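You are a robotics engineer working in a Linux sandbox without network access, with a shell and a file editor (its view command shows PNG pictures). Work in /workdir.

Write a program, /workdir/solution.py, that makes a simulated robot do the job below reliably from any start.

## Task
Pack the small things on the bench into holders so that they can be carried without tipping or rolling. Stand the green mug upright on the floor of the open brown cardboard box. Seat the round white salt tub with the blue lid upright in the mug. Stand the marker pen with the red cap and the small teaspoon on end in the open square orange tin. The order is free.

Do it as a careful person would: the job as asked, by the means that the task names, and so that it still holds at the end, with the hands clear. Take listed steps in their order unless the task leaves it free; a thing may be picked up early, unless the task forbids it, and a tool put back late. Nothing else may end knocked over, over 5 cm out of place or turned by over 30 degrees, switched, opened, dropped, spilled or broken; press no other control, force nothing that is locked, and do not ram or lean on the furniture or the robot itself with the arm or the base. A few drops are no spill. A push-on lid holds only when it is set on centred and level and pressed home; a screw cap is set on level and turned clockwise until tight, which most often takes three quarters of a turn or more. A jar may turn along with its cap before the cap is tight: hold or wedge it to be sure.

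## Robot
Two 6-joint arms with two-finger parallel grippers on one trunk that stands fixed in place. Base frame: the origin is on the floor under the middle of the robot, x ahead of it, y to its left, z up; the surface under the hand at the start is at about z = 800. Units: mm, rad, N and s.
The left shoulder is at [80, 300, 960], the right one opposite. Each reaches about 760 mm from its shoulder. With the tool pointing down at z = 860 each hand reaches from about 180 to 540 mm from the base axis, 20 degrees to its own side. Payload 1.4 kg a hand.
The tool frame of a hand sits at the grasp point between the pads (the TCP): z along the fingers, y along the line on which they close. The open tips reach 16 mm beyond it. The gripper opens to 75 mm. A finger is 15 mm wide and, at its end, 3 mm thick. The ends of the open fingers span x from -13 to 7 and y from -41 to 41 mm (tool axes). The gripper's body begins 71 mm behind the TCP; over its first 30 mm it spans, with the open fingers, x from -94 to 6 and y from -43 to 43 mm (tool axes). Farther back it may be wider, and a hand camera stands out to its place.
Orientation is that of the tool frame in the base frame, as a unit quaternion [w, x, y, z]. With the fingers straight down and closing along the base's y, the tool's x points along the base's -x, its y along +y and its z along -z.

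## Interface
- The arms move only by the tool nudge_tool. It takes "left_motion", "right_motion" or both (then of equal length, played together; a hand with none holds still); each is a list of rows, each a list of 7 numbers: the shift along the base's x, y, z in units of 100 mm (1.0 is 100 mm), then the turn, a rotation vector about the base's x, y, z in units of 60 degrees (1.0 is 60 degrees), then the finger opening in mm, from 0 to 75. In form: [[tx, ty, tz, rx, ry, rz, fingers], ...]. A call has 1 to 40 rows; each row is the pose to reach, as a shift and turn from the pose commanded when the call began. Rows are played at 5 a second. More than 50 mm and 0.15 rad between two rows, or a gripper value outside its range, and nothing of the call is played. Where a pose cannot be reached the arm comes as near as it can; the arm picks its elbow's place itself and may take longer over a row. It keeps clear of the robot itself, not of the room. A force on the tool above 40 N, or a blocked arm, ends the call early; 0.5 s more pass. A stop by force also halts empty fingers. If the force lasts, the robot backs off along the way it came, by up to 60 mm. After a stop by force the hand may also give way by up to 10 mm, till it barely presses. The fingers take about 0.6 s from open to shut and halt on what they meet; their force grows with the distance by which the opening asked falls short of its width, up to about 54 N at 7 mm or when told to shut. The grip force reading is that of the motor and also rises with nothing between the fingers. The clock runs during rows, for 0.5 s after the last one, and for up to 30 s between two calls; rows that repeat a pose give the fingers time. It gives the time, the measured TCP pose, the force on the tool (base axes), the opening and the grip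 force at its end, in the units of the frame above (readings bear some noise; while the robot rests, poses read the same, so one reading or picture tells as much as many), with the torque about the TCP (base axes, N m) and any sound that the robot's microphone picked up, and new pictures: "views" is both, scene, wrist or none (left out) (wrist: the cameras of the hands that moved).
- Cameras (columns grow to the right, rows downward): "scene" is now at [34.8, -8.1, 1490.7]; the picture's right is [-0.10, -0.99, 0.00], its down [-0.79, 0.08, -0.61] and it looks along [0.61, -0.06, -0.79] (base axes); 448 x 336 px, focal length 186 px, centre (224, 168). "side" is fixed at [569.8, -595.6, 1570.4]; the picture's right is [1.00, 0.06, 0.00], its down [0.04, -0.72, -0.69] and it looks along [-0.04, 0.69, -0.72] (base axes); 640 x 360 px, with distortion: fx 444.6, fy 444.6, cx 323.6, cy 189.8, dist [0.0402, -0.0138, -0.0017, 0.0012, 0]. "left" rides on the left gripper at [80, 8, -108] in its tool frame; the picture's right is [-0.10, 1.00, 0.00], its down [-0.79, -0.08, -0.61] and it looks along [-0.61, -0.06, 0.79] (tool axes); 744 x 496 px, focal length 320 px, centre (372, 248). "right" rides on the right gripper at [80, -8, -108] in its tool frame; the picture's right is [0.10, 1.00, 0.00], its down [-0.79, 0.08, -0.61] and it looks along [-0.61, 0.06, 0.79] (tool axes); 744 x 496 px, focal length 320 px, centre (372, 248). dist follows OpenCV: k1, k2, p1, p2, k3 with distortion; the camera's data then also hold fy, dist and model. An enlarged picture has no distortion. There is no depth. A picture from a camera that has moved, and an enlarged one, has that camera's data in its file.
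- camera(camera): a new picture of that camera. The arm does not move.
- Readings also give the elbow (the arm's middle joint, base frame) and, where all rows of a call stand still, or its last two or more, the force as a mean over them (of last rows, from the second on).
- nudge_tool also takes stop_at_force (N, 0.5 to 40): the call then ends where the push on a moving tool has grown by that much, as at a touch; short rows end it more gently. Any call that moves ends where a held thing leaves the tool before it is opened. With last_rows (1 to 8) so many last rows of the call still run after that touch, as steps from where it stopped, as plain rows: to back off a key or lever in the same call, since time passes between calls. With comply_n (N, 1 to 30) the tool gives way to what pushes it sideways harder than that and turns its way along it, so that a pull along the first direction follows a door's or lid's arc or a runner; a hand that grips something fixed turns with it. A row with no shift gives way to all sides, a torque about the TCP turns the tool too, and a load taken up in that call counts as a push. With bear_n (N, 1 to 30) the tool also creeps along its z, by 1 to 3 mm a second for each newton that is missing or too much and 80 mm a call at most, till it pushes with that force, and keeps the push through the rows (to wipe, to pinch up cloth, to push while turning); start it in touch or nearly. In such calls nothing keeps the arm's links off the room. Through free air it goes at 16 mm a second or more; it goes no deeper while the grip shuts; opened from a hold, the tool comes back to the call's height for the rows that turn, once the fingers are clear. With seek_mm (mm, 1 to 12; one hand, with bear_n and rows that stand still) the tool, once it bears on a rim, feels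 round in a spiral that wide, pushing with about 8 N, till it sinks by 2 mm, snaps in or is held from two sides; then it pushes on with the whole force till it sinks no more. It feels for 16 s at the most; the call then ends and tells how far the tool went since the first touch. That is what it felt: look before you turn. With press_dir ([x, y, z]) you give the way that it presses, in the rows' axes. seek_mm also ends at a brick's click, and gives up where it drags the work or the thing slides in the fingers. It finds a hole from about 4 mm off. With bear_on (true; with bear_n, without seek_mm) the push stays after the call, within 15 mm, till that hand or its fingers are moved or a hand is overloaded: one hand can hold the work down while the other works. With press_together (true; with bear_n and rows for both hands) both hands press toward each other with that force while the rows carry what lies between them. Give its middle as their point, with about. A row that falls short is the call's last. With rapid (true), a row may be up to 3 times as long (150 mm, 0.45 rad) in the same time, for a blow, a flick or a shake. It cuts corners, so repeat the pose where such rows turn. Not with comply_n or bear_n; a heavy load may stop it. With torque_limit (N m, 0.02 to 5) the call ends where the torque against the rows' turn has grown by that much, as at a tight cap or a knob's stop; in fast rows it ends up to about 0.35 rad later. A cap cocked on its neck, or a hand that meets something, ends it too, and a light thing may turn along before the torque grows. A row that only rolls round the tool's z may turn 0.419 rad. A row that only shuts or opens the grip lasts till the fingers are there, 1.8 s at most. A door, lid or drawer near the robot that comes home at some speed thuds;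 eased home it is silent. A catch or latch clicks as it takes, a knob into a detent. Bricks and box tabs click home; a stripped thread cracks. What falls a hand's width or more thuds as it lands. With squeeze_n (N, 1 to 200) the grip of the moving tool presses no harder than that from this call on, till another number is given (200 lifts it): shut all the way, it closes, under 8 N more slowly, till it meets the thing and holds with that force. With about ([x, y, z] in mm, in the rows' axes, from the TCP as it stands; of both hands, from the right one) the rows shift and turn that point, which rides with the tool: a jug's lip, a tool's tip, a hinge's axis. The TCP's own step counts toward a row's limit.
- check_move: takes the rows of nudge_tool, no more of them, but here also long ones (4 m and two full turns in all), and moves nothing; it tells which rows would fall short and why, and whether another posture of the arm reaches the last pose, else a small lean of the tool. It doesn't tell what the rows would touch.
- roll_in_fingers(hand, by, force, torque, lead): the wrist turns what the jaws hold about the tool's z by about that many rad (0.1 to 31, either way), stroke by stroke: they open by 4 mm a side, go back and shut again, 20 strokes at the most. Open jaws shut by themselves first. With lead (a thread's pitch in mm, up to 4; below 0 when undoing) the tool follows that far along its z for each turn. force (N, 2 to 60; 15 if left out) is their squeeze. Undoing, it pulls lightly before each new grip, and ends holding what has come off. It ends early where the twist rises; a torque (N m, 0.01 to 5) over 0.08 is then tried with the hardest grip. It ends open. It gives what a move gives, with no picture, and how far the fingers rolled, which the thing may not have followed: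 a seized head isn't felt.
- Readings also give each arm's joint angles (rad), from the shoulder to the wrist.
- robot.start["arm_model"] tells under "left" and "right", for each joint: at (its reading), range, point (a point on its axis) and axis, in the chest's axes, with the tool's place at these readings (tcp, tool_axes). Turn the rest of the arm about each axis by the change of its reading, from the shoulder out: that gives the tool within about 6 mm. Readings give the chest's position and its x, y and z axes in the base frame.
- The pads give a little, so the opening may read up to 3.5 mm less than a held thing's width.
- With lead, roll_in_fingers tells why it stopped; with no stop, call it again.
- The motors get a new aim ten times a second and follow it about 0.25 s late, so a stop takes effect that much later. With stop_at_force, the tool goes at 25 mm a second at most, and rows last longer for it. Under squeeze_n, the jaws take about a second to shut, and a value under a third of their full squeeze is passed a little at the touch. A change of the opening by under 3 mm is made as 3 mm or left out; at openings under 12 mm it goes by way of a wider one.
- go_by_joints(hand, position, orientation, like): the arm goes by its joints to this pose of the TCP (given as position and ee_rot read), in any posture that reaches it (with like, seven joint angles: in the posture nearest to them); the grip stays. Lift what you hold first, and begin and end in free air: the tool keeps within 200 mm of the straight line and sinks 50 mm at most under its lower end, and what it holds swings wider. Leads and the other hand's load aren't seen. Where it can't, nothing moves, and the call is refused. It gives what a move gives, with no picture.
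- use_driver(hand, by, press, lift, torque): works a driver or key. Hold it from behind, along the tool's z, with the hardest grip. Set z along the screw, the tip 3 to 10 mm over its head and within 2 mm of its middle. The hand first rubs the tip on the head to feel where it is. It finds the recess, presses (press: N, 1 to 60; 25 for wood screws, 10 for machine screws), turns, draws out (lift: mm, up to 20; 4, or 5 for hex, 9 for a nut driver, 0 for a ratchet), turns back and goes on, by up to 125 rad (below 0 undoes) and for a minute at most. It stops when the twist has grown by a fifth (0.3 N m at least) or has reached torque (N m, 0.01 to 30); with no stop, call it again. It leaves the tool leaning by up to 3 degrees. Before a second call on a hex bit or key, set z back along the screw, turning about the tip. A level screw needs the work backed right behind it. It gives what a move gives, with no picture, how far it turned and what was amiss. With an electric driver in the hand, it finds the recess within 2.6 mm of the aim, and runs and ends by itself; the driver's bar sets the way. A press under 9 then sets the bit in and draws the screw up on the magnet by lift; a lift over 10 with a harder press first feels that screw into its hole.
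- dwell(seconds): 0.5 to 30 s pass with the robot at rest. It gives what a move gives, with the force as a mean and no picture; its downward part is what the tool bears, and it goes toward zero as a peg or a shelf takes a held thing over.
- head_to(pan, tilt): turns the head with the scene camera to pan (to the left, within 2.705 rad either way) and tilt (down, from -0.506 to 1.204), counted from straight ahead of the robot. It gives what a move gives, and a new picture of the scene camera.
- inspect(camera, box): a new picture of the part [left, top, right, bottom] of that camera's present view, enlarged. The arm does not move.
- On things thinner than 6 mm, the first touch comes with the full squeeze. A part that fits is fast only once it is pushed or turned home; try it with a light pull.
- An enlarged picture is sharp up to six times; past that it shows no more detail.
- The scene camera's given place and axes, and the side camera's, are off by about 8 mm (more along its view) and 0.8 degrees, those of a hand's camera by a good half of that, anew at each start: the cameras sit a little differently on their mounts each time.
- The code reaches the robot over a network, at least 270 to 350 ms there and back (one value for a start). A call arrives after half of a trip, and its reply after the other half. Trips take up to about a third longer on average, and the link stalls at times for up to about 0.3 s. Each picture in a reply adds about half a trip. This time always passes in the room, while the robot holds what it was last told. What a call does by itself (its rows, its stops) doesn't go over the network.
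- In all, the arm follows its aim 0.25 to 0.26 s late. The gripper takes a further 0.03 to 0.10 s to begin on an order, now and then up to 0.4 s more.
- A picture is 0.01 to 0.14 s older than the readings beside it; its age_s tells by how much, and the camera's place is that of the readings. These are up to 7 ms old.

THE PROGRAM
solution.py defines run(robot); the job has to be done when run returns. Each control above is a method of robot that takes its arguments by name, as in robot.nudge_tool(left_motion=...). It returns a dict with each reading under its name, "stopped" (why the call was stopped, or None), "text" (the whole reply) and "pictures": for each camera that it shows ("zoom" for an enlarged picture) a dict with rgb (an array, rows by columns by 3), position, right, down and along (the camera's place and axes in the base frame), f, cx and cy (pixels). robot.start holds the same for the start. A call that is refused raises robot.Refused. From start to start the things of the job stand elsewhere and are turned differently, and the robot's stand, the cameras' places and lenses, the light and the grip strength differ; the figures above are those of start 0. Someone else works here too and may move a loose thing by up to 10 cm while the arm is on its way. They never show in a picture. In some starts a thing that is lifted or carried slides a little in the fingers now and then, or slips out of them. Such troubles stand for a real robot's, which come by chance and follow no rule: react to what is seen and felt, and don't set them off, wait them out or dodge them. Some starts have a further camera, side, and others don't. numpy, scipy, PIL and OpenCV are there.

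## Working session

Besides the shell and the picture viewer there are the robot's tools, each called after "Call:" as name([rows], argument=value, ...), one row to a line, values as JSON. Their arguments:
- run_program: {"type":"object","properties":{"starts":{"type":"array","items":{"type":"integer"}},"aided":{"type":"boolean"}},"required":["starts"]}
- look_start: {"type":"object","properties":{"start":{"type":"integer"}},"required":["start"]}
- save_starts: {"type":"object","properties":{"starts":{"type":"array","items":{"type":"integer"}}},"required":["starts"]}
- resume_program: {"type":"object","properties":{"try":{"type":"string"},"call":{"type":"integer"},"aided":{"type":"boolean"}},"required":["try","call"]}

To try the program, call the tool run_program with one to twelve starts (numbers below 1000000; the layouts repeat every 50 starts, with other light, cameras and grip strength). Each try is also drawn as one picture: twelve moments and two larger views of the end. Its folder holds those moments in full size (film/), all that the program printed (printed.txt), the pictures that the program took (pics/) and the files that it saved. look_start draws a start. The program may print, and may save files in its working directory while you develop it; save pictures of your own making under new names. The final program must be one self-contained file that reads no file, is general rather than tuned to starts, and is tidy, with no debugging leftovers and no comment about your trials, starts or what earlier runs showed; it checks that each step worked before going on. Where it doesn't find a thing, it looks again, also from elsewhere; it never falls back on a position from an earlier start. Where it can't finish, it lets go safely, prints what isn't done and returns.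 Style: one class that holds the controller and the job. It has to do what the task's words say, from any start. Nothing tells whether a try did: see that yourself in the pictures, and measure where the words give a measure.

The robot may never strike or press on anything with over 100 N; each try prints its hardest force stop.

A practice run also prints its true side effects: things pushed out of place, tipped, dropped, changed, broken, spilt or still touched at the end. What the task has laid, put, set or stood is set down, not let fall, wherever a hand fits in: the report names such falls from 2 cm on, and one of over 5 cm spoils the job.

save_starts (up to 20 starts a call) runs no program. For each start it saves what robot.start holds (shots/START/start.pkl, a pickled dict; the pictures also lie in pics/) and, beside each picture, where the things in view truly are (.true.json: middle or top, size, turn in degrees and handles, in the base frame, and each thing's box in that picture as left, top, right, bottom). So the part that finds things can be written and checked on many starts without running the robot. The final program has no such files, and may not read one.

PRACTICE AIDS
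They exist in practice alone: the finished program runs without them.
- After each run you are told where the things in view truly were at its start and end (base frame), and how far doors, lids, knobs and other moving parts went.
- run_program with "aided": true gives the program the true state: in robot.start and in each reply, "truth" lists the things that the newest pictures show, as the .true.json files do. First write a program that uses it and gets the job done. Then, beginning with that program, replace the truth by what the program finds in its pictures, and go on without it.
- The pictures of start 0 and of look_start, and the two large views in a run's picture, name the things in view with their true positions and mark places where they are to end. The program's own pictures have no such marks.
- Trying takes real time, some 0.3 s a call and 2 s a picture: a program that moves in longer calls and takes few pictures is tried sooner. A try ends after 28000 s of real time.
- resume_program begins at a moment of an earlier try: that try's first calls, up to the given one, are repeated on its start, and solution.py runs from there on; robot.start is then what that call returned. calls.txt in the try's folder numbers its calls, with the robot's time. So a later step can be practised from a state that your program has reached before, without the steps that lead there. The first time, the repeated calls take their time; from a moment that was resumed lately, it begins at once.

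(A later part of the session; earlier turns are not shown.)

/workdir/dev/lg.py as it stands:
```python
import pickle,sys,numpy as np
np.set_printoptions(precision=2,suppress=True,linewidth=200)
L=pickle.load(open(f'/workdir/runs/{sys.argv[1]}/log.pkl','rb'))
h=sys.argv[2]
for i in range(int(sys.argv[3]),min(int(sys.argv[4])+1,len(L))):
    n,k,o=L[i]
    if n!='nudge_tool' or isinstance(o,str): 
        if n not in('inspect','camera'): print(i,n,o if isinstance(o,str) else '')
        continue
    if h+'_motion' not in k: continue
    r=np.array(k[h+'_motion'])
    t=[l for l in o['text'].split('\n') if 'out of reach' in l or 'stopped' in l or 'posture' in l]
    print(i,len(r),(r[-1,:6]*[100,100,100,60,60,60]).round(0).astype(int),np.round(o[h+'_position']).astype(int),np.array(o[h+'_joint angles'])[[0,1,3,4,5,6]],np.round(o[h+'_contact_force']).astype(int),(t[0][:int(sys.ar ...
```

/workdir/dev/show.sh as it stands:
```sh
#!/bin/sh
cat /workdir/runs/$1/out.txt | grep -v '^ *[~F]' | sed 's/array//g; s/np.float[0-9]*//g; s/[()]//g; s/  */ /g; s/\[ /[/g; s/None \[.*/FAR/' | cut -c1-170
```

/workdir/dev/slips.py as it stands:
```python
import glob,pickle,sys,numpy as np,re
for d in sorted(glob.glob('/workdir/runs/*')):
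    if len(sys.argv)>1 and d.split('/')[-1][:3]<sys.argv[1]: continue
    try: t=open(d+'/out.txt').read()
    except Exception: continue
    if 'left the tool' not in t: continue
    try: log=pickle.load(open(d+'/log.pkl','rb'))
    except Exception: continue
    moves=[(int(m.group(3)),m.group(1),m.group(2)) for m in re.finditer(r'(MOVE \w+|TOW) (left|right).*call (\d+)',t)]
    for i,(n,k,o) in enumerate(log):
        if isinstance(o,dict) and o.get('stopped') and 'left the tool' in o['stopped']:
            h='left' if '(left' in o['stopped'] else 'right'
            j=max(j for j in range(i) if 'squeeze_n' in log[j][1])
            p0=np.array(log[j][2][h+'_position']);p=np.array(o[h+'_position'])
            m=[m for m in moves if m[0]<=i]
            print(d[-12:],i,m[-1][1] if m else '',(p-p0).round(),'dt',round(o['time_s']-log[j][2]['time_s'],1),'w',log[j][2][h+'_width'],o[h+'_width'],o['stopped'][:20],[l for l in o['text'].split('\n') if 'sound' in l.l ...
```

```bash
cd /workdir/dev && cat src/20_views.py src/40_finding.py
```

```text
# ---------------------------------------------------------------------------------- pictures

MAP_CORNER = np.array([170.0, -640.0, BENCH])
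MAP_SHAPE = (820, 1240)


def camera_pose(picture):
    axes = np.array([picture["right"], picture["down"], picture["along"]], float).T
    return frame(picture["position"], Rotation.from_matrix(axes).as_matrix())


def make_view(camera, picture):
    rgb = np.asarray(picture["rgb"], np.float32)
    return Bunch(camera=camera, rgb=rgb, pose=camera_pose(picture), f=picture["f"],
                 centre=np.array([picture["cx"], picture["cy"]]) - 0.5,
                 seen=np.ones(rgb.shape[:2], np.float32), wood=None, colours={}, doubt=1.2)


def project(view, points, pose=None):
    pose = view.pose if pose is None else pose
    local = (points - place_of(pose)) @ pose[:3, :3]
    return local[..., :2] / np.maximum(local[..., 2:], 1.0) * view.f + view.centre


def sight_lines(view, pixels):
    """Directions of pixels in the camera's own frame."""
    slopes = (np.asarray(pixels, float) - view.centre) / view.f
    return np.concatenate([slopes, np.ones_like(slopes[..., :1])], -1)


def meet_level(pose, lines, level=BENCH):
    rays = lines @ pose[:3, :3].T
    return place_of(pose) + rays * (level - pose[2, 3]) / np.minimum(rays[..., 2:], -1e-3)


def sample(image, pixels):
    """Image values at an (n, m, 2) array of pixels; zero outside."""
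    return cv2.remap(image, np.clip(pixels, -9, 9999).astype(np.float32), None, cv2.INTER_LINEAR)


def blur(image, sigma):
    return cv2.GaussianBlur(image, (0, 0), sigma)


def blur_within(image, mask, sigma):
    return blur(image * mask, sigma) / (blur(mask, sigma) + 1e-4)


def shades(rgb):
    """Log red over green, log green over blue, and log brightness."""
    logs = np.log(rgb + 6)
    return np.stack([logs[..., 0] - logs[..., 1], logs[..., 1] - logs[..., 2],
                     np.log(rgb.mean(-1) + 6)], -1)


def wood_shade(views):
    """The shades of the bare bench as one camera renders it."""
    core = grid(np.arange(360, 800, 8), np.arange(-400, 400, 8), [BENCH])[None]
    found = np.concatenate([shades(sample(blur(v.rgb, 1.5) * v.seen[..., None],
                                          project(v, core)))[0] for v in views])
    found = found[(found[:, 0] > 0.02) & (found[:, 1] > 0.02)]
    return np.median(found[found[:, 2] > np.percentile(found[:, 2], 30)], axis=0)


def map_points(rows=slice(None), columns=slice(None)):
    x, y = np.meshgrid(np.arange(MAP_SHAPE[0])[rows], np.arange(MAP_SHAPE[1])[columns],
                       indexing="ij")
    return MAP_CORNER + np.stack([x, y, 0 * x], -1)


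def grain(view, points, usable=True):
    """The wood grain at bench points, evened to unit contrast, and where it shows."""
    pixels = project(view, points)
    rgb = sample(blur(view.rgb, 0.5), pixels)
    tone = shades(blur(rgb, 1.5)) - view.wood
    bare = (usable & (sample(view.seen, pixels) > 0.99) & (abs(tone[..., 0]) < 0.07)
            & (abs(tone[..., 1] + 0.02) < 0.15) & (tone[..., 2] > -0.8))
    bare = cv2.erode(bare.astype(np.float32), np.ones((5, 5)))
    grey = np.log(rgb.mean(-1) + 6)
    fine = (blur_within(grey, bare, 0.8) - blur_within(grey, bare, 2.5)) * bare
    return fine / (np.sqrt(blur_within(fine * fine, bare, 6)) + 0.002), bare


def match_grain(view, bench_map, reach, spacing):
    """Pixels of a hand picture and the bench points whose grain they show."""
    half, eye = 18, place_of(view.pose)
    radius = min(2.6 * (eye[2] - BENCH), 420) * min(view.f / 320, 1.8)
    low = np.maximum(eye[:2] - MAP_CORNER[:2] - radius, 0).astype(int)
    points = map_points(*(slice(at, at + max(int(2 * radius), 50)) for at in low))
    pattern, bare = grain(view, points, norm(points[..., :2] - eye[:2]) < radius)
    cover = cv2.blur(bare, (2 * half + 1,) * 2)[half:-half:spacing, half:-half:spacing]
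    padded = np.pad(bench_map, reach)
    seen, found = [], []
    for i, j in np.argwhere(cover > 0.6) * spacing:
        size, (a, b) = 2 * half + 1, low + (i, j)
        score = cv2.matchTemplate(padded[a:a + size + 2 * reach, b:b + size + 2 * reach],
                                  pattern[i:i + size, j:j + size], cv2.TM_CCORR) / size ** 2
        u, v = np.unravel_index(score.argmax(), score.shape)
        if min(u, v) > 0 and max(u, v) < 2 * reach and score[u, v] > 0.13:
            before, after = score[[u - 1, u], [v, v - 1]], score[[u + 1, u], [v, v + 1]]
            peak = (u, v) + (before - after) / (2 * (before + after - 2 * score[u, v]) - 1e-9)
            seen.append(points[i + half, j + half])
            found.append(seen[-1] + np.append(peak - reach, 0))
    return project(view, np.reshape(seen, (-1, 3))), np.reshape(found, (-1, 3))


def register(view, bench_map, reach):
    """Match a hand picture to the map from its rough pose: (pixels, bench points) or None."""
    view = Bunch(**vars(view))
    lens = np.array([[view.f, 0, view.centre[0]], [0, view.f, view.centre[1]], [0, 0, 1]])
    spacing = int(np.clip((view.pose[2, 3] - BENCH) / 12, 9, 22))
    for reach, tolerance in ((reach, 2.5), (7, 1.5), (4, 1.0)):
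        pixels, points = match_grain(view, bench_map, reach, spacing)
        if len(pixels) < 25:
            return None
        agree = cv2.findHomography(pixels, points[:, :2], cv2.RANSAC, tolerance)[1][:, 0] > 0
        if agree.sum() < 15:
            return None
        pixels, points, start = pixels[agree], points[agree], inverse(view.pose)
        vector, shift = cv2.solvePnPRefineLM(points, pixels, lens, None,
                                             cv2.Rodrigues(start[:3, :3])[0], start[:3, 3:].copy())
        view.pose = inverse(frame(shift[:, 0], spin(vector[:, 0])))
    return (pixels, points) if agree.mean() > 0.7 and len(pixels) >= 30 else None


def slopes_of(function, steps):
    """A function's value at zero and its derivatives there."""
    value = function(0 * steps)
    return value, np.stack([(function(step) - value) / step.sum() for step in np.diag(steps)], -1)


def find_fingertip(grey, guess):
    """The middle of a finger's last few rows of pixels; the finger is dark and points up."""
    left, top = np.round(guess).astype(int) - 40
    window = cv2.resize(blur(grey[top:top + 80, left:left + 80], 0.6), None, fx=4, fy=4)
    level = (np.percentile(window, 3) + np.median(window)) / 2
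    _, labels, stats, _ = cv2.connectedComponentsWithStats((window < level).astype(np.uint8))
    finger = 1 + np.argmax(stats[1:, cv2.CC_STAT_AREA])
    rows, columns = np.nonzero(labels[:stats[finger, cv2.CC_STAT_TOP] + 24] == finger)
    return np.array([left + (columns.mean() - 1.5) / 4, top + (rows.mean() - 1.5) / 4])


# ---------------------------------------------------------------------------- finding things

COLOURS = {"wood": (0, 0), "card": (0.075, 0.095), "orange": (0.38, 0.42), "red": (0.62, -0.17),
           "green": (-0.24, 0.13), "blue": (-0.36, -0.56), "grey": (-0.115, -0.19)}
EDGE = np.array([[1, 2, 3, 4, 0, -4, -3, -2, -1]]) / 10


def colour_map(view, colours):
    """How dark a picture is, or where it has one of the named colours, judged against the wood."""
    if not view.colours:
        tone = shades(blur(view.rgb, 0.9)) - view.wood
        known = np.array(list(COLOURS.values()), np.float32)
        nearest = np.argmax(tone[..., :2] @ known.T - dot(known, known) / 2, -1)
        view.colours.update(nearest=nearest.astype(np.uint8), tone=tone,
                            dark=np.clip(0.4 - tone[..., 2], 0, 2))
    if colours not in view.colours:
        wanted = np.isin(list(COLOURS), colours.split()).astype(np.float32)
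        view.colours[colours] = blur(wanted[view.colours["nearest"]], 0.8)
    return view.colours[colours]


def outline(view, name, pose):
    """Where colour edges of a thing should show: (colours, points, outward pixel directions)."""
    hulls, edges = [], []
    mirroring = name == "spoon" and abs(pose[2, 2]) < 0.9
    for colours, points in THINGS[name].parts:
        is_mouth, points = np.ptp(points[:, 2]) == 0, apply(pose, points)
        if is_mouth and unit(place_of(view.pose) - points.mean(0)) @ axis_of(pose, 2) < 0.04:
            continue
        pixels = project(view, points)
        order = cv2.convexHull(pixels.astype(np.float32), returnPoints=False)[:, 0]
        order = np.append(order, order[0])
        normals = unit(np.diff(pixels[order], axis=0))[:, ::-1] * [1, -1]
        hulls.append(Bunch(colours=" ".join(COLOURS) if mirroring else colours, corners=points[order], normals=normals,
                           offsets=dot(normals, pixels[order[1:]]),
                           depth=norm(points.mean(0) - place_of(view.pose))))
    for hull in hulls:
        lengths = np.append(0, np.cumsum(norm(np.diff(hull.corners, axis=0)) + 1e-6))
        at = np.interp(np.arange(0, lengths[-1], 3.0), lengths, np.arange(len(lengths)))
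        side = at.astype(int)
        points = hull.corners[side] + np.diff(hull.corners, axis=0)[side] * (at - side)[:, None]
        pixels, normals = project(view, points), hull.normals[side]
        shown = np.ones(len(points), bool)
        for other in hulls:
            alike = other.colours == hull.colours
            if other is not hull and (alike or other.depth < hull.depth):
                probes = pixels + normals * view.f / hull.depth * (1.5 if alike else -3)
                shown &= np.max(probes @ other.normals.T - other.offsets, axis=1) > 0
        if shown.any():
            edges.append((hull.colours, points[shown], normals[shown]))
    return edges


def trace(view, name, pose, others, reach):
    """Look across a thing's expected outline, up to reach mm each way, for its true edges."""
    edges = outline(view, name, pose)
    colours = np.concatenate([[colours] * len(points) for colours, points, _ in edges])
    points, normals = (np.concatenate([edge[i] for edge in edges]) for i in (1, 2))
    rays = place_of(view.pose) - points
    scale = view.f / np.maximum(-rays @ axis_of(view.pose, 2), 1)
    offsets = np.arange(-reach - 3, reach + 3.1, 0.5)
    pixels = project(view, points)
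    lines = pixels[:, None] + (normals * scale[:, None])[:, None] * offsets[:, None]
    profiles = np.zeros(lines.shape[:2], np.float32)
    for kind in set(colours):
        profiles[colours == kind] = sample(colour_map(view, kind), lines[colours == kind])
    seen = cv2.erode(sample(view.seen, lines), np.ones((1, 9))) > 0.99
    within, beyond = (cv2.filter2D(profiles, -1, np.maximum(side * EDGE, 0)) for side in (1, -1))
    contrast = norm(cv2.filter2D(sample(view.colours["tone"], lines), -1, EDGE))
    contrast *= contrast == cv2.dilate(contrast, np.ones((1, 7)))
    steps = (within - beyond) * seen
    faint = np.clip(within * beyond, 0, 1) * 0.6 * contrast / (contrast + 0.08) * seen
    best = np.argmax(np.maximum(steps, faint) * np.maximum(1 - 0.5 * (offsets / reach) ** 2, 0), 1)
    way = points[:, None] + unit(rays)[:, None] * np.arange(6, 220, 5.0)[:, None]
    middle = len(offsets) // 2
    shown = seen[:, middle] & (distance_to_things(others, way).min(1) > 2)
    found = np.flatnonzero(shown), best[shown]
    return Bunch(points=apply(inverse(pose), points[shown]), targets=lines[found],
                 normals=(normals / scale[:, None])[shown], share=shown.mean(),
                 sharpness=np.clip(2 * np.maximum(steps, faint)[found] - 0.3, 0, 1),
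                 hits=np.clip(2 * steps[shown, middle - 4:middle + 5].max(1, initial=0) - 0.3, 0, 1),
                 filled=np.minimum(within[shown, middle - 2], 1))


def evidence_of(traces):
    """The count of outline points that show where they should, less that of the others."""
    return sum(np.sum(2 * one.hits - 1) for one in traces)


def agreement(traces):
    """The share of an outline that shows where it should; hits all on one side count for less."""
    hits = sum(one.hits.sum() - norm((one.hits - one.hits.mean()) @ unit(one.normals)) / 2
               for one in traces if one.share)
    shown = sum(one.share for one in traces)
    return hits / (sum(len(one.hits) for one in traces) + 1e-9) * min(shown / 0.2, 1)


def fit(views, name, pose, others, spread=(30, 30, 0, 0, 0, 0.5), pivot=None, reach=8):
    """Move a thing to its edges, as freely as spread allows in the pivot's frame.

    Each picture may shift by its doubt as well.  The score, from 0 to 1, tells how well the
    pictures agree with the outline, and filled how much of it has the right colour inside.
    """
    pivot = frame(place_of(pose)) if pivot is None else pivot
    local, state = inverse(pivot) @ pose, np.zeros(6 + 2 * len(views))
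    give = [view.doubt * view.f / norm(place_of(pose - view.pose)) for view in views]

    def unpack(values):
        moved = [Bunch(**{**vars(view), "centre": view.centre + size * shift})
                 for view, size, shift in zip(views, give, values[6:].reshape(-1, 2))]
        return pivot @ nudged(frame(), values[:6] * spread) @ local, moved

    def misfit(step):
        guess, moved = unpack(state + step)
        return np.concatenate([dot(project(view, apply(guess, one.points)) - one.targets, one.normals)
                               for view, one in zip(moved, traces)])

    for limit in (reach, reach, reach / 2 + 1, 4, 3, 3):
        pose, moved = unpack(state)
        traces = [trace(view, name, pose, others, limit) for view in moved]
        sharpness = np.concatenate([one.sharpness for one in traces])
        value, slopes = slopes_of(misfit, np.full(len(state), 1e-3))
        step = 0 * state
        for _ in range(4):
            weighted = slopes.T * sharpness / (1 + (3 * (value + slopes @ step) / limit) ** 2) / 20
            step = np.linalg.solve(weighted @ slopes + np.eye(len(state)), -weighted @ value - state)
        state = state + step
    filled = np.concatenate([one.filled for one in traces])
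    best = max(agreement([one]) * min(one.share / 0.5, 1) for one in traces)
    return Bunch(pose=pose, views=moved, evidence=evidence_of(traces),
                 traces=traces, shown=sum(one.share for one in traces),  #DBG
                 filled=filled.sum() / (len(filled) + 1e-9),
                 score=(agreement(traces) + max(agreement(traces), best)) / 2)


def search(view, name, rest):
    """Likely poses, by one picture, of a thing that rests in the given way anywhere on the bench."""
    thing, guesses = THINGS[name], []
    colours, key = thing.parts[0]
    middle = apply(rest, key).mean(0)
    spots = map_points()[::3, ::3] + (middle[2] - BENCH) * UP
    plan = sample(colour_map(view, colours) * view.seen, project(view, spots))
    blobs = blur(plan, thing.blob / 5) - blur(plan, thing.blob / 2)
    peaks = (blobs == cv2.dilate(blobs, np.ones((7, 7)))) & (blobs > 0.1)
    wobble = grid(*[np.linspace(-0.4, 0.4, 5) * thing.blob] * 2, [0])
    yaws = turn(UP, np.arange(0, 360 / thing.symmetry if rest[2, 2] > 0.9 else 360, 5) * DEG)

    def contrast(pose):
        gap, steps = 0.2 * thing.blob * view.f / norm(place_of(pose - view.pose)), []
        for kind, points, normals in outline(view, name, pose):
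            pixels, image = project(view, points + wobble[:, None]), colour_map(view, kind)
            steps.append(sample(image, pixels - gap * normals) - sample(image, pixels + gap * normals))
        return np.clip(np.concatenate(steps, axis=1), 0, 1).mean(1)

    for spot in spots[peaks][np.argsort(-blobs[peaks])[:thing.rivals]]:
        poses = frame(spot) @ yaws @ shifted(rest, -middle)
        table = np.array([contrast(pose) for pose in poses])
        scores, poses = table.max(1), shifted(poses, wobble[table.argmax(1)])
        best = (scores >= np.roll(scores, 1)) & (scores >= np.roll(scores, -1)) & (scores > 0.2)
        guesses += zip(scores[best], poses[best])
    return [pose for _, pose in sorted(guesses, key=lambda guess: -guess[0])[:4]]
```

```bash
cd /workdir/dev && python3 slips.py 022; grep -l "left the tool" ../runs/*/out.txt; cat src/30_shapes.py
```

```text
/023_start13 347 MOVE spoon [ 63. 189. 298.] dt 13.9 w 8.1 0.7 stopped in row 11 (r ['heard: thud']
/023_start13 393 MOVE spoon [-7. -0. 76.] dt 12.7 w 1.6 0.0 stopped in row 6 (ri []
/023_start15 210 MOVE pen [ 15. -10.  69.] dt 6.3 w 19.2 0.0 stopped in row 4 (le []
/023_start15 317 MOVE spoon [ 0. -0. 36.] dt 5.3 w 27.5 0.0 stopped in row 1 (ri []
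../runs/012_start2/out.txt
../runs/012_start4/out.txt
../runs/020_start31/out.txt
../runs/021_start31/out.txt
../runs/023_start13/out.txt
../runs/023_start15/out.txt
../runs/023_start20/out.txt
# ------------------------------------------------------------------------------------ shapes

def loop(radius, height, half=(0, 0)):
    """A level circle, or with half a rectangle that has corners of this radius."""
    ring = heading((np.arange(32) + 0.5) * np.pi / 16)
    return ring * radius + np.sign(ring) * (*np.maximum(np.subtract(half, radius), 0), 0) + height * UP


def drum(*rings):
    """Points of an upright round part, given as (radius, height) pairs."""
    return np.concatenate([loop(*ring) for ring in rings])


def rod(*rings):
    """A round part of the lying pen."""
    return apply(frame(9 * UP) @ turn(LEFT, np.pi / 2), drum(*rings))


def solid(centre, half, radius=0.0, wall=None):
    """An upright prism with rounded corners; with wall it is hollow."""
    return Bunch(centre=np.array(centre), half=np.array(half), radius=radius, wall=wall)


def distance_to(body, points):
    beyond = abs(points - body.centre) - body.half
    x, y, z = beyond[..., 0] + body.radius, beyond[..., 1] + body.radius, beyond[..., 2]

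    def outside(a, b):
        return np.sqrt(np.maximum(a, 0) ** 2 + np.maximum(b, 0) ** 2) + np.minimum(np.maximum(a, b), 0)

    level = outside(x, y) - body.radius
    return outside(level if body.wall is None else np.maximum(level, -level - body.wall), z)


BALL = unit(grid(*[[-1, -0.4, 0.4, 1]] * 3))
MUG_HANDLE = np.array([[38, 0, 79], [54, 0, 80], [66, 0, 71], [71, 0, 55], [66, 0, 38],
                       [54, 0, 26], [38, 0, 21]])
SPOON_EDGE = np.array([[-70, 2.5, 2], [-63, 4.4, 2], [-35, 4, 3], [10, 2.2, 12], [29, 2.2, 13]])

THINGS = {
    "box": Bunch(
        parts=[("card", grid([-85, 85], [-95, 95], [0, 89]))],
        solids=[solid((0, 0, 45), (85, 95, 45), wall=3)], symmetry=2, blob=85, rivals=2),
    "tub": Bunch(
        parts=[("blue", drum((27, 106), (27, 121))), ("grey blue", drum((29.3, 3.5), (29.3, 96), (27, 106)))],
        solids=[solid((0, 0, 61), (29, 29, 61), 29)], symmetry=72, blob=22, rivals=4),
    "tin": Bunch(
        parts=[("dark", loop(14, 113, (35.3, 35.3))),
               ("grey orange card", np.concatenate([loop(10, z, (36, 36)) for z in (2, 91)]))],
        solids=[solid((0, 0, 56.5), (37, 37, 56.5), 10, wall=3)], symmetry=4, blob=25, rivals=20),
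    "mug": Bunch(
        parts=[("grey", loop(38.2, 95.4)), ("green", drum((36, 0), (38.4, 5), (38.4, 94))),
               *[("green", np.concatenate(MUG_HANDLE[i:i + 2, None] + BALL * [5.5, 7, 5.5]))
                 for i in range(6)]],
        solids=[solid((0, 0, 47.5), (39, 39, 47.5), 39, wall=4), solid((58, 0, 50), (19, 7, 36))],
        symmetry=1, blob=25, rivals=14),
    "pen": Bunch(
        parts=[("red", rod((8.9, 21), (8.9, 62), (7, 67.5))), ("grey", rod((8.6, -58), (8.6, 21))),
               ("red", rod((7.5, -66.5), (8.4, -58)))],
        solids=[solid((0, 0, 9), (67.5, 9, 9))], symmetry=1, blob=10, rivals=20),
    "spoon": Bunch(
        parts=[("grey", drum((21, 10.5), (10, 3)) * [1, 0.66, 1] + 49 * AHEAD),
               *[("grey", np.concatenate(SPOON_EDGE[i:i + 3, None] * grid([1], [-1, 1], [1])))
                 for i in (0, 2)]],
        solids=[solid((49, 0, 7), (21, 14.5, 7), 14), solid((-21, 0, 6), (49, 5, 6))],
        symmetry=1, blob=12, rivals=25),
}


FINGER = np.array([[7, 0, 16], [7, 3, 16], [-5, 0, 16], [7, 0, -70], [3, 29, -60], [-80, 0, -66]])
FINGERTIPS = np.array([[5.9, -39.5, 14.0], [5.9, 39.5, 14.0]])
PALM = grid([-94, 7], [-50, 50], [-61, -101])
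HAND_LIMBS = np.array([[-9, -32, -80], [-9, 32, -80], [-78, -32, -80], [-78, 32, -80],
                       [-44, 0, -95], [-44, 0, -166], [5, 0, -115], [65, 0, -120],
                       [89, -8, -120], [89, 8, -120]])
LIMB_RADII = np.array([18, 18, 34, 12, 22, 34, 42, 45])


def corners_of(name, pose):
    return apply(pose, np.concatenate([points for _, points in THINGS[name].parts]))


def bulk_of(name):
    """A lattice of points that fills a thing."""
    points = []
    for body in THINGS[name].solids:
        lattice = body.centre + grid(*(np.linspace(-h, h, int(h / 8) + 2) for h in body.half))
        points.append(lattice[distance_to(body, lattice) < 3])
    return np.concatenate(points)


def distance_to_things(poses, points):
    distance = np.full(points.shape[:-1], np.inf)
    for name, pose in poses.items():
        local = (points - place_of(pose)) @ pose[:3, :3]
        for body in THINGS[name].solids:
            distance = np.minimum(distance, distance_to(body, local))
    return distance


def fingers_at(opening):
    return [(FINGER + opening / 2 * LEFT) * [1, side, 1] for side in (-1, 1)]


def limbs_of(hand, tool):
    """The ends (..., limb, 2, 3) of the capsules that make up a hand and its arm."""
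    arm = solve_arm(hand, tool)
    motor = arm.points[..., 4:5, :] + 62 * arm.axes[..., 4:5, :]
    ends = np.concatenate([apply(tool, HAND_LIMBS), motor, arm.points[..., [4, 3, 2, 2, 1], :]], -2)
    return ends.reshape(ends.shape[:-2] + (-1, 2, 3))


def clearance(hand, tools, opening, obstacles):
    """The room that an arm has at each of these tool poses; fingertips may touch the bench."""
    def spread(first, last, shares):
        return np.concatenate([first + share * (last - first) for share in shares], -2)

    shares = (0, 0.09, 0.2, 0.33, 0.48, 0.65, 0.85)
    fingers = apply(tools, np.vstack([spread(one[:3], one[3:], shares) for one in fingers_at(opening)]))
    limbs = limbs_of(hand, tools)
    balls = spread(limbs[..., :-1, 0, :], limbs[..., :-1, 1, :], (0, 0.33, 0.67, 1))
    room = np.minimum(distance_to_things(obstacles, balls), balls[..., 2] - BENCH)
    return np.min([distance_to_things(obstacles, fingers).min(-1),
                   20 * (fingers[..., 2].min(-1) - BENCH + 2),
                   np.min(room - np.tile(LIMB_RADII[:-1], 4), -1) - 6,
                   np.min(limbs[..., :5, :, 0] - LIMB_RADII[:5, None], (-1, -2)) - TRUNK], axis=0)


def hide(view, points, margin):
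    """Mark what a convex body covers in a picture as not seen."""
    hull = cv2.convexHull(np.clip(project(view, points), -9999, 9999).astype(np.int32))
    cv2.fillConvexPoly(view.seen, hull, 0)
    cv2.polylines(view.seen, [hull], True, 0, 2 * margin)
```

```bash
cd /workdir/dev && ./show.sh 023_start13 | grep -v locate | tail -22; python3 lg.py ../runs/023_start13 right 340 350 60; grep -h -A7 "MOVE spoon" ../runs/0{12,13,14,15,16,17,18,19,23}_*/out.txt | grep -E "MOVE|grip|in hand" | sed 's/np.float[0-9]*//g; s/[()]//g; s/  */ /g' | cut -c1-90 | paste -sd' ' | sed 's/MOVE/\nMOVE/g' | grep grip | cut -c12-230
```

```text
MOVE spoon right 7.0 [-62.2 0. 16.5] -138/-28/0 call 326
 take look [-0.4 -0.3 -0. 0. 0. 0.3] 0.95 0.95 0.85
 take look [0. -0. -0.1 0. 0. 0.1] 0.95 0.95 0.78
 take look [0.1 -0. -0.2 0. 0. -0. ] 0.95 0.95 0.74
 take look [0.6 0.4 -0.2 0. 0. -0. ] 0.98 0.95 0.69
 grip 8.1 39.0 [-0.7, -2.0, 0.5] [-0.2 0.9 -0.1]
 in hand [-0.2 0.2 -0.1 -0.2 -0.6 0.3] 1.0 1.0 [0.53] 8.1
 put cost 3.668740272149961
!! 347 stopped in row 11 right hand: the held thing left the tool; the commanded pose is now the measured one []
Trouble: the right arm was stopped stopped in row 11 right hand: the held thing left the tool; the commanded pose is now the measured one.
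MOVE spoon right 13.3 relay [-56.5 0. 17.2] -9/14/0 call 370
 take look [0.2 -0.2 -0.2 0. 0. -0.6] 1.0 0.93 0.61
 take look [-0. -0. -0.3 0. 0. -0.2] 1.0 0.94 0.61
 take look [-0.1 -1.2 -0.4 0. 0. -0.2] 1.0 0.95 0.61
 take look [1. -0.3 -0.4 0. 0. -0.1] 0.99 0.95 0.64
 grip 1.6 33.3 [1.2, 1.6, 2.7] [-0.3 -0.3 -0.1]
 in hand [-1.4 2. -0.7 0.3 2. 2.5] 0.57 0.2 [0.48] 1.4
Trouble: the spoon does not show in the hand.
!! 393 stopped in row 6 right hand: the held thing left the tool; the commanded pose is now the measured one []
Giving up: the right arm was stopped stopped in row 6 right hand: the held thing left the tool; the commanded pose is now the measured one.
Not done: the spoon is not in the tin.
cpu 60.947955891
341 5 [0 0 0 0 0 0] [ 404 -380  818] [-0.56  0.42  2.22  0.38  1.08  1.83] [-1 -2  0] 
342 3 [1 0 1 0 0 0] [ 404 -380  818] [-0.56  0.42  2.22  0.38  1.08  1.83] [-1 -1  2] 
343 5 [ 0  0 36  0  0  0] [ 399 -377  845] [-0.56  0.34  2.18  0.53  1.08  1.83] [-1  0 -2] 
344 1 [ 4 -3  7 -1 -1  0] [ 402 -379  852] [-0.56  0.32  2.18  0.53  1.08  1.83] [ 0  0 -2] 
346 22 [ 56 114 186 -53 -49  64] [ 460 -267 1034] [-0.14 -0.08  1.98  0.42  1.2   0.86] [ 0 -1 -1] 
347 20 [ 25 127  59 -49 -34  46] [ 467 -192 1116] [ 0.13 -0.16  1.83  0.35  1.29  0.24] [ 1 -1  1] stopped in row 11 (right hand): the held thing left the tool
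348 dwell 
349 dwell 
350 10 [-167 -177  -55  -22   -3   29] [ 303 -370 1060] [-0.73 -0.25  1.86  1.38  0.62 -1.42] [ 3 -2  3] 
right 9.4 relay [-15. 0. 16.6] 12/42/0 call 400  grip 6.5 52.0 [0.6, 0.1, -0.3] [0.4 2.2 0.1]  in hand [ 0.2 -0.5 -1.8 -0.3 -1.4 -0.5] 0.94 0.98 [0.39] 6.2  in hand [ 0.5 -0.1 1.1 -0.4 1.1 0.1] 0.7 0.64 [0.0, 0.76, 0.4]
right 3.0 [-58.5 0. 16. ] -31/0/0 call 477  grip 8.2 40.6 [4.2, -0.7, 1.4] [0.5 1.6 0.3]  in hand [-0.4 -0.4 0.5 0.2 -0.5 0.5] 1.0 1.0 [0.4] 8.2 
right 7.4 [-61.3 0. 16.7] -57/-21/0 call 351  grip 7.8 43.6 [-0.7, -0.7, 2.0] [-0.3 -0.3 -0.3]  in hand [-0.6 0.3 0.3 0.2 -1.8 -1. ] 1.0 0.99 [0.46] 7.8 
right 4.0 [-58.5 0. 16. ] -63/0/0 call 415  grip 7.8 41.4 [-0.7, 0.6, 4.5] [-0.3 -0.2 -1.1]  in hand [-0.8 0.7 0.2 0.1 0.4 1.9] 1.0 0.95 [0.43] 7.8 
right 7.6 [52.5 0. 16. ] 13/0/0 call 349  grip 27.4 37.4 [4.9, -0.5, 1.4] [ 0.3 -0.6 1.3]  in hand [-0.3 0.8 0.2 0. -0.7 -0. ] 1.0 0.99 [0.5] 27.4 
right 8.2 [51.5 0. 16.7] 30/7/0 call 415  grip 27.6 36.0 [2.0, -0.6, 1.1] [ 0.6 -0. 1.1]  in hand [-0.6 0.4 0.2 -0.2 -0.3 0.4] 1.0 1.0 [0.5] 27.6 
right 8.1 [51.5 0. 16.7] -36/7/0 call 366  grip 27.6 36.9 [0.4, 0.6, 0.9] [ 0.2 1.7 -0.1]  in hand [ 0. -1.1 0.7 0.2 -1.2 0.3] 1.0 1.0 [0.53] 27.6 
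left 10.7 [54.4 0. 16.7] -179/-14/0 call 283  grip 27.4 35.6 [0.4, -5.4, 1.2] [-0.1 0.9 0.6]  in hand [ 0.3 0.5 0.8 0.1 -0.8 -0.4] 0.87 0.98 [0.56] 27.4 
right 14.1 [54.4 0. 16.7] -94/-14/0 call 337  grip 27.4 34.1 [-1.8, -0.6, 1.9] [-0.4 -0.4 0.2]  in hand [ 1.4 -0.2 -0.2 0.2 -1.6 -0.2] 1.0 0.96 [0.53] 27.4 
right 12.8 [57. 0. 16.6] 12/42/0 call 301  grip 27.6 31.8 [-0.2, -0.2, 1.2] [-1.5 -0.2 -2.1]  in hand [-1.8 -0.1 -0.7 0.3 0.4 -0.2] 0.9 0.91 [0.78] 27.6 
right 8.6 [52.5 0. 16. ] -25/0/0 call 326  grip 26.9 36.9 [0.3, 0.4, 2.7] [ 0.7 0.4 -0.9]  in hand [-0.6 -1.3 0.6 -0.1 -0.3 0.7] 1.0 0.94 [0.51] 26.9 
right 11.1 relay [-15. 0. 16.6] 1/42/0 call 288  grip 6.0 56.5 [-2.0, 1.0, 1.6] [ 0.2 0.3 -0.1]  in hand [-0.6 0. 0.4 0. -0.8 -0. ] 1.0 0.97 [0.34] 6.0 
left 4.4 [-59.5 0. 16.5] 60/-5/-1 call 330  grip 0.0 0.0 [1.9, -1.2, 1.6] [-1.3 0.8 -1. ] 
left 4.5 [-59.5 0. 16.5] 59/-5/-1 call 357  grip 8.2 45.1 [-0.1, 0.3, 0.2] [ 0.6 -1.3 1.4]  in hand [-0.6 0.4 0.6 -0.2 -1.3 0.5] 1.0 1.0 [0.43] 8.2 
right 8.3 [-58.5 0. 16. ] 82/0/0 call 264  grip 8.3 42.8 [-0.6, -0.3, 0.9] [ 0.1 0.1 -0.3]  in hand [-0.3 0. -0. -0.1 -0.5 -0.3] 1.0 0.99 [0.53] 8.3 
right 10.8 [51.5 0. 16.7] -23/7/0 call 237  grip 27.4 35.5 [-6.0, 0.4, 0.0] [-0.3 0.7 2. ]  in hand [-0.2 0.1 0.2 0.1 -1.3 -0. ] 0.98 0.99 [0.5] 27.4 
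right 11.9 [-60.4 0. 16.7] -109/-14/0 call 290  grip 8.1 39.6 [0.5, 0.5, 0.8] [-1. -1.2 -0.3]  in hand [-0.5 0.5 0.1 -0.1 -1. -0.3] 1.0 1.0 [0.47] 8.1 
right 11.6 relay [-20.5 0. 16.7] -1/7/0 call 264  grip 6.2 49.8 [-1.2, 0.1, 2.2] [-0.4 1.3 -0.5]  in hand [-0.6 -1.1 0. 0.3 -0.1 -0.6] 0.97 1.0 [0.28] 6.2 
right 7.0 [-62.2 0. 16.5] -138/-28/0 call 326  grip 8.1 39.0 [-0.7, -2.0, 0.5] [-0.2 0.9 -0.1]  in hand [-0.2 0.2 -0.1 -0.2 -0.6 0.3] 1.0 1.0 [0.53] 8.1 
right 13.3 relay [-56.5 0. 17.2] -9/14/0 call 370  grip 1.6 33.3 [1.2, 1.6, 2.7] [-0.3 -0.3 -0.1]  in hand [-1.4 2. -0.7 0.3 2. 2.5] 0.57 0.2 [0.48] 1.4 
right 11.7 [55.3 0. 16.7] -105/-21/0 call 248  grip 27.6 35.4 [-1.3, -0.5, 1.4] [ 0.5 -0.8 1.2]  in hand [ 0.1 -0.5 -1. 0. -0.1 0.1] 0.97 0.97 [0.61] 27.6 
right 8.2 [52.5 0. 16. ] 54/0/0 call 298  grip 27.5 33.5 [-0.8, -1.2, 1.1] [-0.1 1. -0.1] 
right 8.2 [52.5 0. 16. ] 54/0/0 call 341  grip 27.5 34.8 [0.4, 1.3, 1.8] [0.7 0.8 0.1]  in hand [ 0.2 0.2 0.4 -0. -0. -0.1] 1.0 0.99 [0.51] 27.5 
right 14.3 relay [-18.5 0. 17.2] 39/14/0 call 272  grip 6.7 47.9 [-4.0, 0.3, 0.6] [-1.8 -0. -0.9]  in hand [ 0.5 -0.6 -0.2 0. 0. -0.7] 0.99 0.91 [0.5] 6.7 
right 9.1 [53.5 0. 16.5] 121/-7/-0 call 330  grip 27.2 37.0 [-0.3, 0.0, 2.8] [2.1 1.1 0.6]  in hand [ 0.5 1.8 0.2 0.3 -1.1 -0.9] 0.91 0.93 [0.57] 27.0 
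right 11.0 [55.3 0. 16.7] -115/-21/0 call 266  grip 27.5 36.1 [-0.6, -0.1, 1.2] [-0.4 1.1 -0.2]  in hand [ 0.5 0.2 -0.7 0. -0.3 0. ] 0.99 1.0 [0.54] 27.5 
right 10.4 [53.5 0. 16.5] -83/-7/0 call 258  grip 27.5 35.6 [-1.7, -0.3, 5.5] [ 2.3 -0.5 -0.7]  in hand [-0.4 -0.7 -0.5 -0. -1.6 0.6] 1.0 0.97 [0.54] 27.5
```

```bash
cd /workdir/dev && ./show.sh 023_start12 | sed -n '/MOVE spoon/,$p' | grep -v lower | head -30; ls ../runs/023_start12 | grep survey | head -20; ./show.sh 023_start16 | tail -14;  python3 lg.py ../runs/023_start16 left 405 414 60
```

```text
MOVE spoon right 11.6 relay [-20.5 0. 16.7] -1/7/0 call 264
 take look [-0.6 0.2 -0.2 0. 0. 0.4] 0.91 0.88 1.0
 take look [0.6 -0.2 -0.2 0. 0. 0.1] 0.92 0.92 1.0
 take look [1.2 -1. -0.1 0. 0. -0.3] 0.95 0.92 1.0
 take look [0.1 0.9 -0.1 0. 0. 0.1] 0.93 0.91 1.0
 grip 6.2 49.8 [-1.2, 0.1, 2.2] [-0.4 1.3 -0.5]
 in hand [-0.6 -1.1 0. 0.3 -0.1 -0.6] 0.97 1.0 [0.28] 6.2
 put cost 6.5603309397779155
 in hand [0.8 -0.2 0.9 -0.5 -0. 1.1] 0.86 0.72 [0.27, 0.79, 0.28] 6.2
 unloaded [386. -380.1 815.5]
 opened [385. -385.7 815.7]
 locate box [[550.3, 286.7, 800. ], -2, 0.92, 2.47]
 locate tub [[525.9, 287. , 811. ], 40, 0.81, 1.52]
 locate tin [[532.8, -233. , 800. ], 22, 0.76, 2.62]
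 locate mug [[523.2, 287.5, 804. ], 54, 0.93, 1.45]
 locate pen [[545.9, -232. , 872.3], 161, 0.47, 1.24]
 locate spoon [[403.7, -386.8, 797.5], -15, 0.83, 2.0]
Trouble: no hand can get at the spoon.
 locate box [[550.4, 286.7, 800. ], -2, 0.92, 2.47]
 locate tub [[525.9, 287.1, 811. ], 38, 0.83, 1.53]
 locate tin [[532.9, -233. , 800. ], 22, 0.76, 2.62]
 locate mug [[523.2, 287.5, 804. ], 54, 0.93, 1.46]
 locate pen [[545.8, -231.9, 872.4], 153, 0.47, 1.24]
 locate spoon [[403.7, -386.9, 797.5], -15, 0.83, 2.0]
Trouble: no hand can get at the spoon.
 locate box [[550.3, 286.7, 800. ], -2, 0.92, 2.47]
 locate tub [[525.8, 287.1, 811. ], 37, 0.82, 1.52]
 locate tin [[532.9, -233. , 800. ], 22, 0.77, 2.61]
 locate mug [[523.2, 287.5, 804. ], 54, 0.93, 1.46]
 locate pen [[545.7, -232.1, 872.5], 156, 0.46, 1.22]
v0091_survey_left.jpg
v0091_survey_right.jpg
v0091_survey_scene.jpg
 locate box [[675.8, 212.4, 800. ], 12, 0.9, 2.76]
 locate tub [[656.9, 239. , 811. ], 17, 0.82, 1.52]
 locate tin [[435.9, -101.5, 800. ], 17, 0.82, 2.57]
 locate mug [[653.3, 238.4, 804. ], -19, 0.95, 1.43]
 locate pen [[452.1, -90. , 868.7], -116, 0.58, 0.82]
 locate spoon [[431.1, -81.8, 870.3], -115, 0.0, 1.01]
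 locate spoon [[428.7, -83.6, 870.2], -111, 0.0, 0.99]
 locate spoon [[243. , 389.7, 800. ], 94, 0.53, 2.0, [592. , -622.9, 800. ], 0, 0.43, 2.0]
MOVE spoon left 7.1 [54.4 0. 16.7] 94/-14/0 call 409
 take look [-0.2 1. 0. 0. 0. -0.2] 0.14 0.43 0.84
Trouble: the spoon is not where it was.
Giving up: the left arm has no clear way.
Not done: the spoon is not in the tin.
cpu 60.89885279000001
409 22 [ -55   78 -180  -30   79  114] [241 437 888] [-0.88  0.22  2.04  1.11  1.43  0.75] [1 1 2] 
411 dwell 
412 7 [ 0  7 64  0  0  0] [238 443 946] [-0.9   0.17  1.85  1.36  1.44  0.74] [ 1 -2 -1] 
413 dwell 
```

```bash
cd /workdir/dev && grep -h '^!!' ../runs/023_start{14,8,11}/out.txt | cut -c1-190 | head -14; python3 lg.py ../runs/023_start14 left 205 232 0 | cut -c1-110; sed -n '/^def solve_arm/,/^def error_terms/p' src/10_geometry.py
```

```text
!! 196 None ["left hand out of reach, approached as far as the arm can: row 1 (row 1: the arm would meet the robot's body; short by 4.0 mm and 0.0 rad)"]
!! 197 None ["left hand out of reach, approached as far as the arm can: row 1 (row 1: the arm would meet the robot's body; short by 4.0 mm and 0.0 rad)"]
!! 198 None ["left hand out of reach, approached as far as the arm can: row 1 (row 1: the arm would meet the robot's body; short by 4.0 mm and 0.0 rad)"]
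!! 199 None ["left hand out of reach, approached as far as the arm can: row 1 (row 1: the arm would meet the robot's body; short by 5.0 mm and 0.0 rad)"]
!! 201 None ["left hand out of reach, approached as far as the arm can: row 1 (row 1: the arm would meet the robot's body; short by 4.0 mm and 0.0 rad)"]
!! 202 None ["left hand out of reach, approached as far as the arm can: row 1 (row 1: the arm would meet the robot's body; short by 3.0 mm and 0.0 rad)"]
!! 203 None ["left hand out of reach, approached as far as the arm can: row 1 (row 1: the arm would meet the robot's body; short by 4.0 mm and 0.0 rad)"]
!! 204 None ["left hand out of reach, approached as far as the arm can: row 1 (row 1: the arm would meet the robot's body; short by 4.0 mm and 0.0 rad)"]
!! 205 None ["left hand out of reach, approached as far as the arm can: row 1 (row 1: the arm would meet the robot's body; short by 5.0 mm and 0.0 rad)"]
!! 300 None ["right hand out of reach, approached as far as the arm can: row 1 (row 1: the arm can't take that pose from this posture; short by 0.0 mm and 0.052 rad)"]
!! 1 None ['left hand out of reach, approached as far as the arm can: row 4 (row 4: joint 4 at its end (1 is at the shoulder); short by 23.0 mm and 0.0 rad)']
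!! 370 None ['right hand out of reach, approached as far as the arm can: row 5 (row 5: joint 4 at its end (1 is at the shoulder); short by 7.0 mm and 0.0 rad)']
!! 555 None ['right hand out of reach, approached as far as the arm can: row 6 (row 6: joint 4 at its end (1 is at the shoulder); short by 7.0 mm and 0.0 rad)']
205 1 [ 0  2 -4  0  0  0] [ 241 -123  832] [ 1.3   0.9   1.14  1.11  1.69 -1.23] [-1  2  0] 
206 5 [0 0 0 0 0 0] [ 241 -123  831] [ 1.3   0.9   1.15  1.1   1.69 -1.22] [ 0 -2  1] 
207 3 [0 0 1 0 0 0] [ 241 -123  831] [ 1.3   0.9   1.15  1.1   1.69 -1.22] [-2  3  1] 
208 5 [ 0  0 35  0  0  0] [ 241 -119  851] [ 1.3   0.9   1.07  1.21  1.69 -1.23] [ 1 -2 -2] 
209 1 [ 0 -2 10 -1  0  0] [ 241 -122  863] [ 1.3   0.88  1.06  1.21  1.69 -1.23] [  2 -10   0] 
211 22 [ 69 -66 226 -77   4  55] [ 309 -193 1088] [ 1.18  0.3   1.47  0.21  1.74 -0.29] [ 0 -2  0] 
212 12 [ 25 -16  -5 -23  12  10] [ 333 -206 1098] [ 1.13  0.29  1.64 -0.2   1.77  0.08] [0 1 1] 
213 1 [  1   1 -10   1   0   0] [ 334 -204 1085] [ 1.12  0.3   1.67 -0.21  1.77  0.08] [ 0 -1  3] 
214 1 [ 1  0 -9  0  0 -1] [ 335 -204 1077] [ 1.12  0.31  1.69 -0.24  1.75  0.08] [0 0 3] 
215 1 [ 0 -1 -2  0  0  0] [ 336 -204 1076] [ 1.12  0.31  1.69 -0.24  1.75  0.08] [-1  0  3] 
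216 1 [-1  0 -1  0  0  0] [ 336 -205 1075] [ 1.11  0.31  1.7  -0.25  1.75  0.08] [-1 -1  2] 
220 2 [ -2   0 -11   1   0   0] [ 334 -205 1064] [ 1.12  0.32  1.71 -0.26  1.74  0.08] [-1 -1  1] 
221 2 [ -1   0 -11   0   0   0] [ 333 -206 1054] [ 1.12  0.33  1.74 -0.29  1.75  0.08] [1 0 2] 
222 2 [  0   0 -11   0   0   0] [ 333 -206 1042] [ 1.12  0.34  1.77 -0.33  1.75  0.08] [0 0 2] 
223 2 [ -1   0 -11   0   0   0] [ 333 -206 1033] [ 1.12  0.35  1.79 -0.37  1.75  0.08] [0 0 2] 
224 2 [  0   0 -11   0   0   0] [ 333 -204 1020] [ 1.12  0.37  1.82 -0.4   1.75  0.08] [-1  2  3] 
225 2 [ -1  -1 -11   0   0   0] [ 332 -206 1009] [ 1.12  0.39  1.84 -0.45  1.75  0.08] [0 1 2] 
226 2 [  0   1 -11   0   0   0] [ 332 -205  999] [ 1.12  0.4   1.87 -0.49  1.75  0.08] [0 3 3] 
227 2 [  0   0 -11   0   0   0] [ 332 -205  987] [ 1.12  0.42  1.9  -0.55  1.75  0.08] [1 0 2] 
228 2 [  0   0 -11   0   0   0] [ 332 -206  976] [ 1.12  0.45  1.91 -0.57  1.75  0.08] [0 2 2] 
229 2 [  0   0 -11   0   0   0] [ 332 -205  965] [ 1.12  0.47  1.93 -0.61  1.75  0.08] [0 2 2] 
230 2 [ 0  0 -9  0  0  0] [ 332 -206  956] [ 1.12  0.49  1.94 -0.65  1.75  0.08] [0 0 2] 
231 2 [ 0  0 -5  0  0  0] [ 332 -205  952] [ 1.12  0.49  1.95 -0.66  1.75  0.08] [0 0 1] 
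232 2 [ 0  0 -5  0  0  0] [ 333 -206  947] [ 1.12  0.51  1.95 -0.68  1.75  0.08] [-1 -1  2] 
def solve_arm(hand, tool):
    """The six joints for tool poses; slack is roughly the room left to a limit, in mm."""
    base, wrist = arm_base(hand), apply(tool, WRIST)[..., 0, :]
    fingers = axis_of(tool, 2)
    swing = bearing(wrist - base)
    out, across = heading(swing), heading(swing + np.pi / 2)
    pitch = wrap(np.arctan2(-fingers[..., 2], dot(fingers, out)) - 1) + 1
    link = out * np.cos(pitch)[..., None] - along(UP, np.sin(pitch))
    shoulder, knuckle = base + 20 * out, wrist - WRIST_LINK * link
    span = norm(knuckle - shoulder)

    def corner(a, b, opposite):
        return np.arccos(np.clip((a * a + b * b - opposite ** 2) / (2 * a * b), -1, 1))

    lift = (np.arctan2(dot(knuckle - shoulder, out), (knuckle - shoulder)[..., 2])
            - corner(UPPER_ARM, span, FOREARM))
    fold = np.pi + FOREARM_BEND - corner(UPPER_ARM, FOREARM, span)
    nod = pitch - lift - fold + np.pi / 2
    wag = np.arcsin(np.clip(dot(fingers, across), -1, 1))
    roll = np.arctan2(dot(axis_of(tool, 0), across), dot(axis_of(tool, 1), across))
    elbow = shoulder + UPPER_ARM * (out * np.sin(lift)[..., None] + along(UP, np.cos(lift)))
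    room = np.min([1.5 - abs(swing), 1.3 + lift, 2.95 - fold, 1.536 - abs(nod),
                   1.35 - abs(wag), 2.04 - abs(roll)], axis=0)
    return Bunch(
        angles=np.stack([swing, lift, fold, nod, wag, roll], -1),
        points=np.stack([base + 0 * out, shoulder, elbow, knuckle, wrist, wrist], -2),
        axes=np.stack([UP + 0 * out, across, across, across, np.cross(link, across), fingers], -2),
        slack=np.minimum(UPPER_ARM + FOREARM - span, 150 * room))


def pose_of_joints(hand, angles):
    swing, lift, fold, nod, wag, roll = np.moveaxis(angles, -1, 0)
    return (frame(arm_base(hand)) @ turn(UP, swing) @ frame(20 * AHEAD)
            @ turn(LEFT, lift) @ frame(UPPER_ARM * UP)
            @ turn(LEFT, fold - FOREARM_BEND) @ frame(FOREARM * UP)
            @ turn(LEFT, nod + FOREARM_BEND) @ frame(WRIST_LINK * UP)
            @ turn(AHEAD, -wag) @ turn(UP, roll) @ frame(-WRIST[0]))


def within_reach(hand, tools, slack=3.0):
    """Tool poses, drawn in just so far that the elbow keeps a bend."""
    points = solve_arm(hand, tools).points
    span = points[..., 3, :] - points[..., 1, :]
    excess = np.maximum(norm(span) + slack - UPPER_ARM - FOREARM, 0)
    return shifted(tools, -unit(span) * excess[..., None])


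def bracing(hand, tool, weight, centre):
    """The step to add to a command so that the soft joints hold a weight at this tool pose."""
    arm = solve_arm(hand, tool)
    turns = dot(np.cross(apply(tool, centre) - arm.points, weight * UP), arm.axes) / STIFFNESS
    return step_to(pose_of_joints(hand, arm.angles + turns), pose_of_joints(hand, arm.angles))


def error_terms(hand, tool, load):
```

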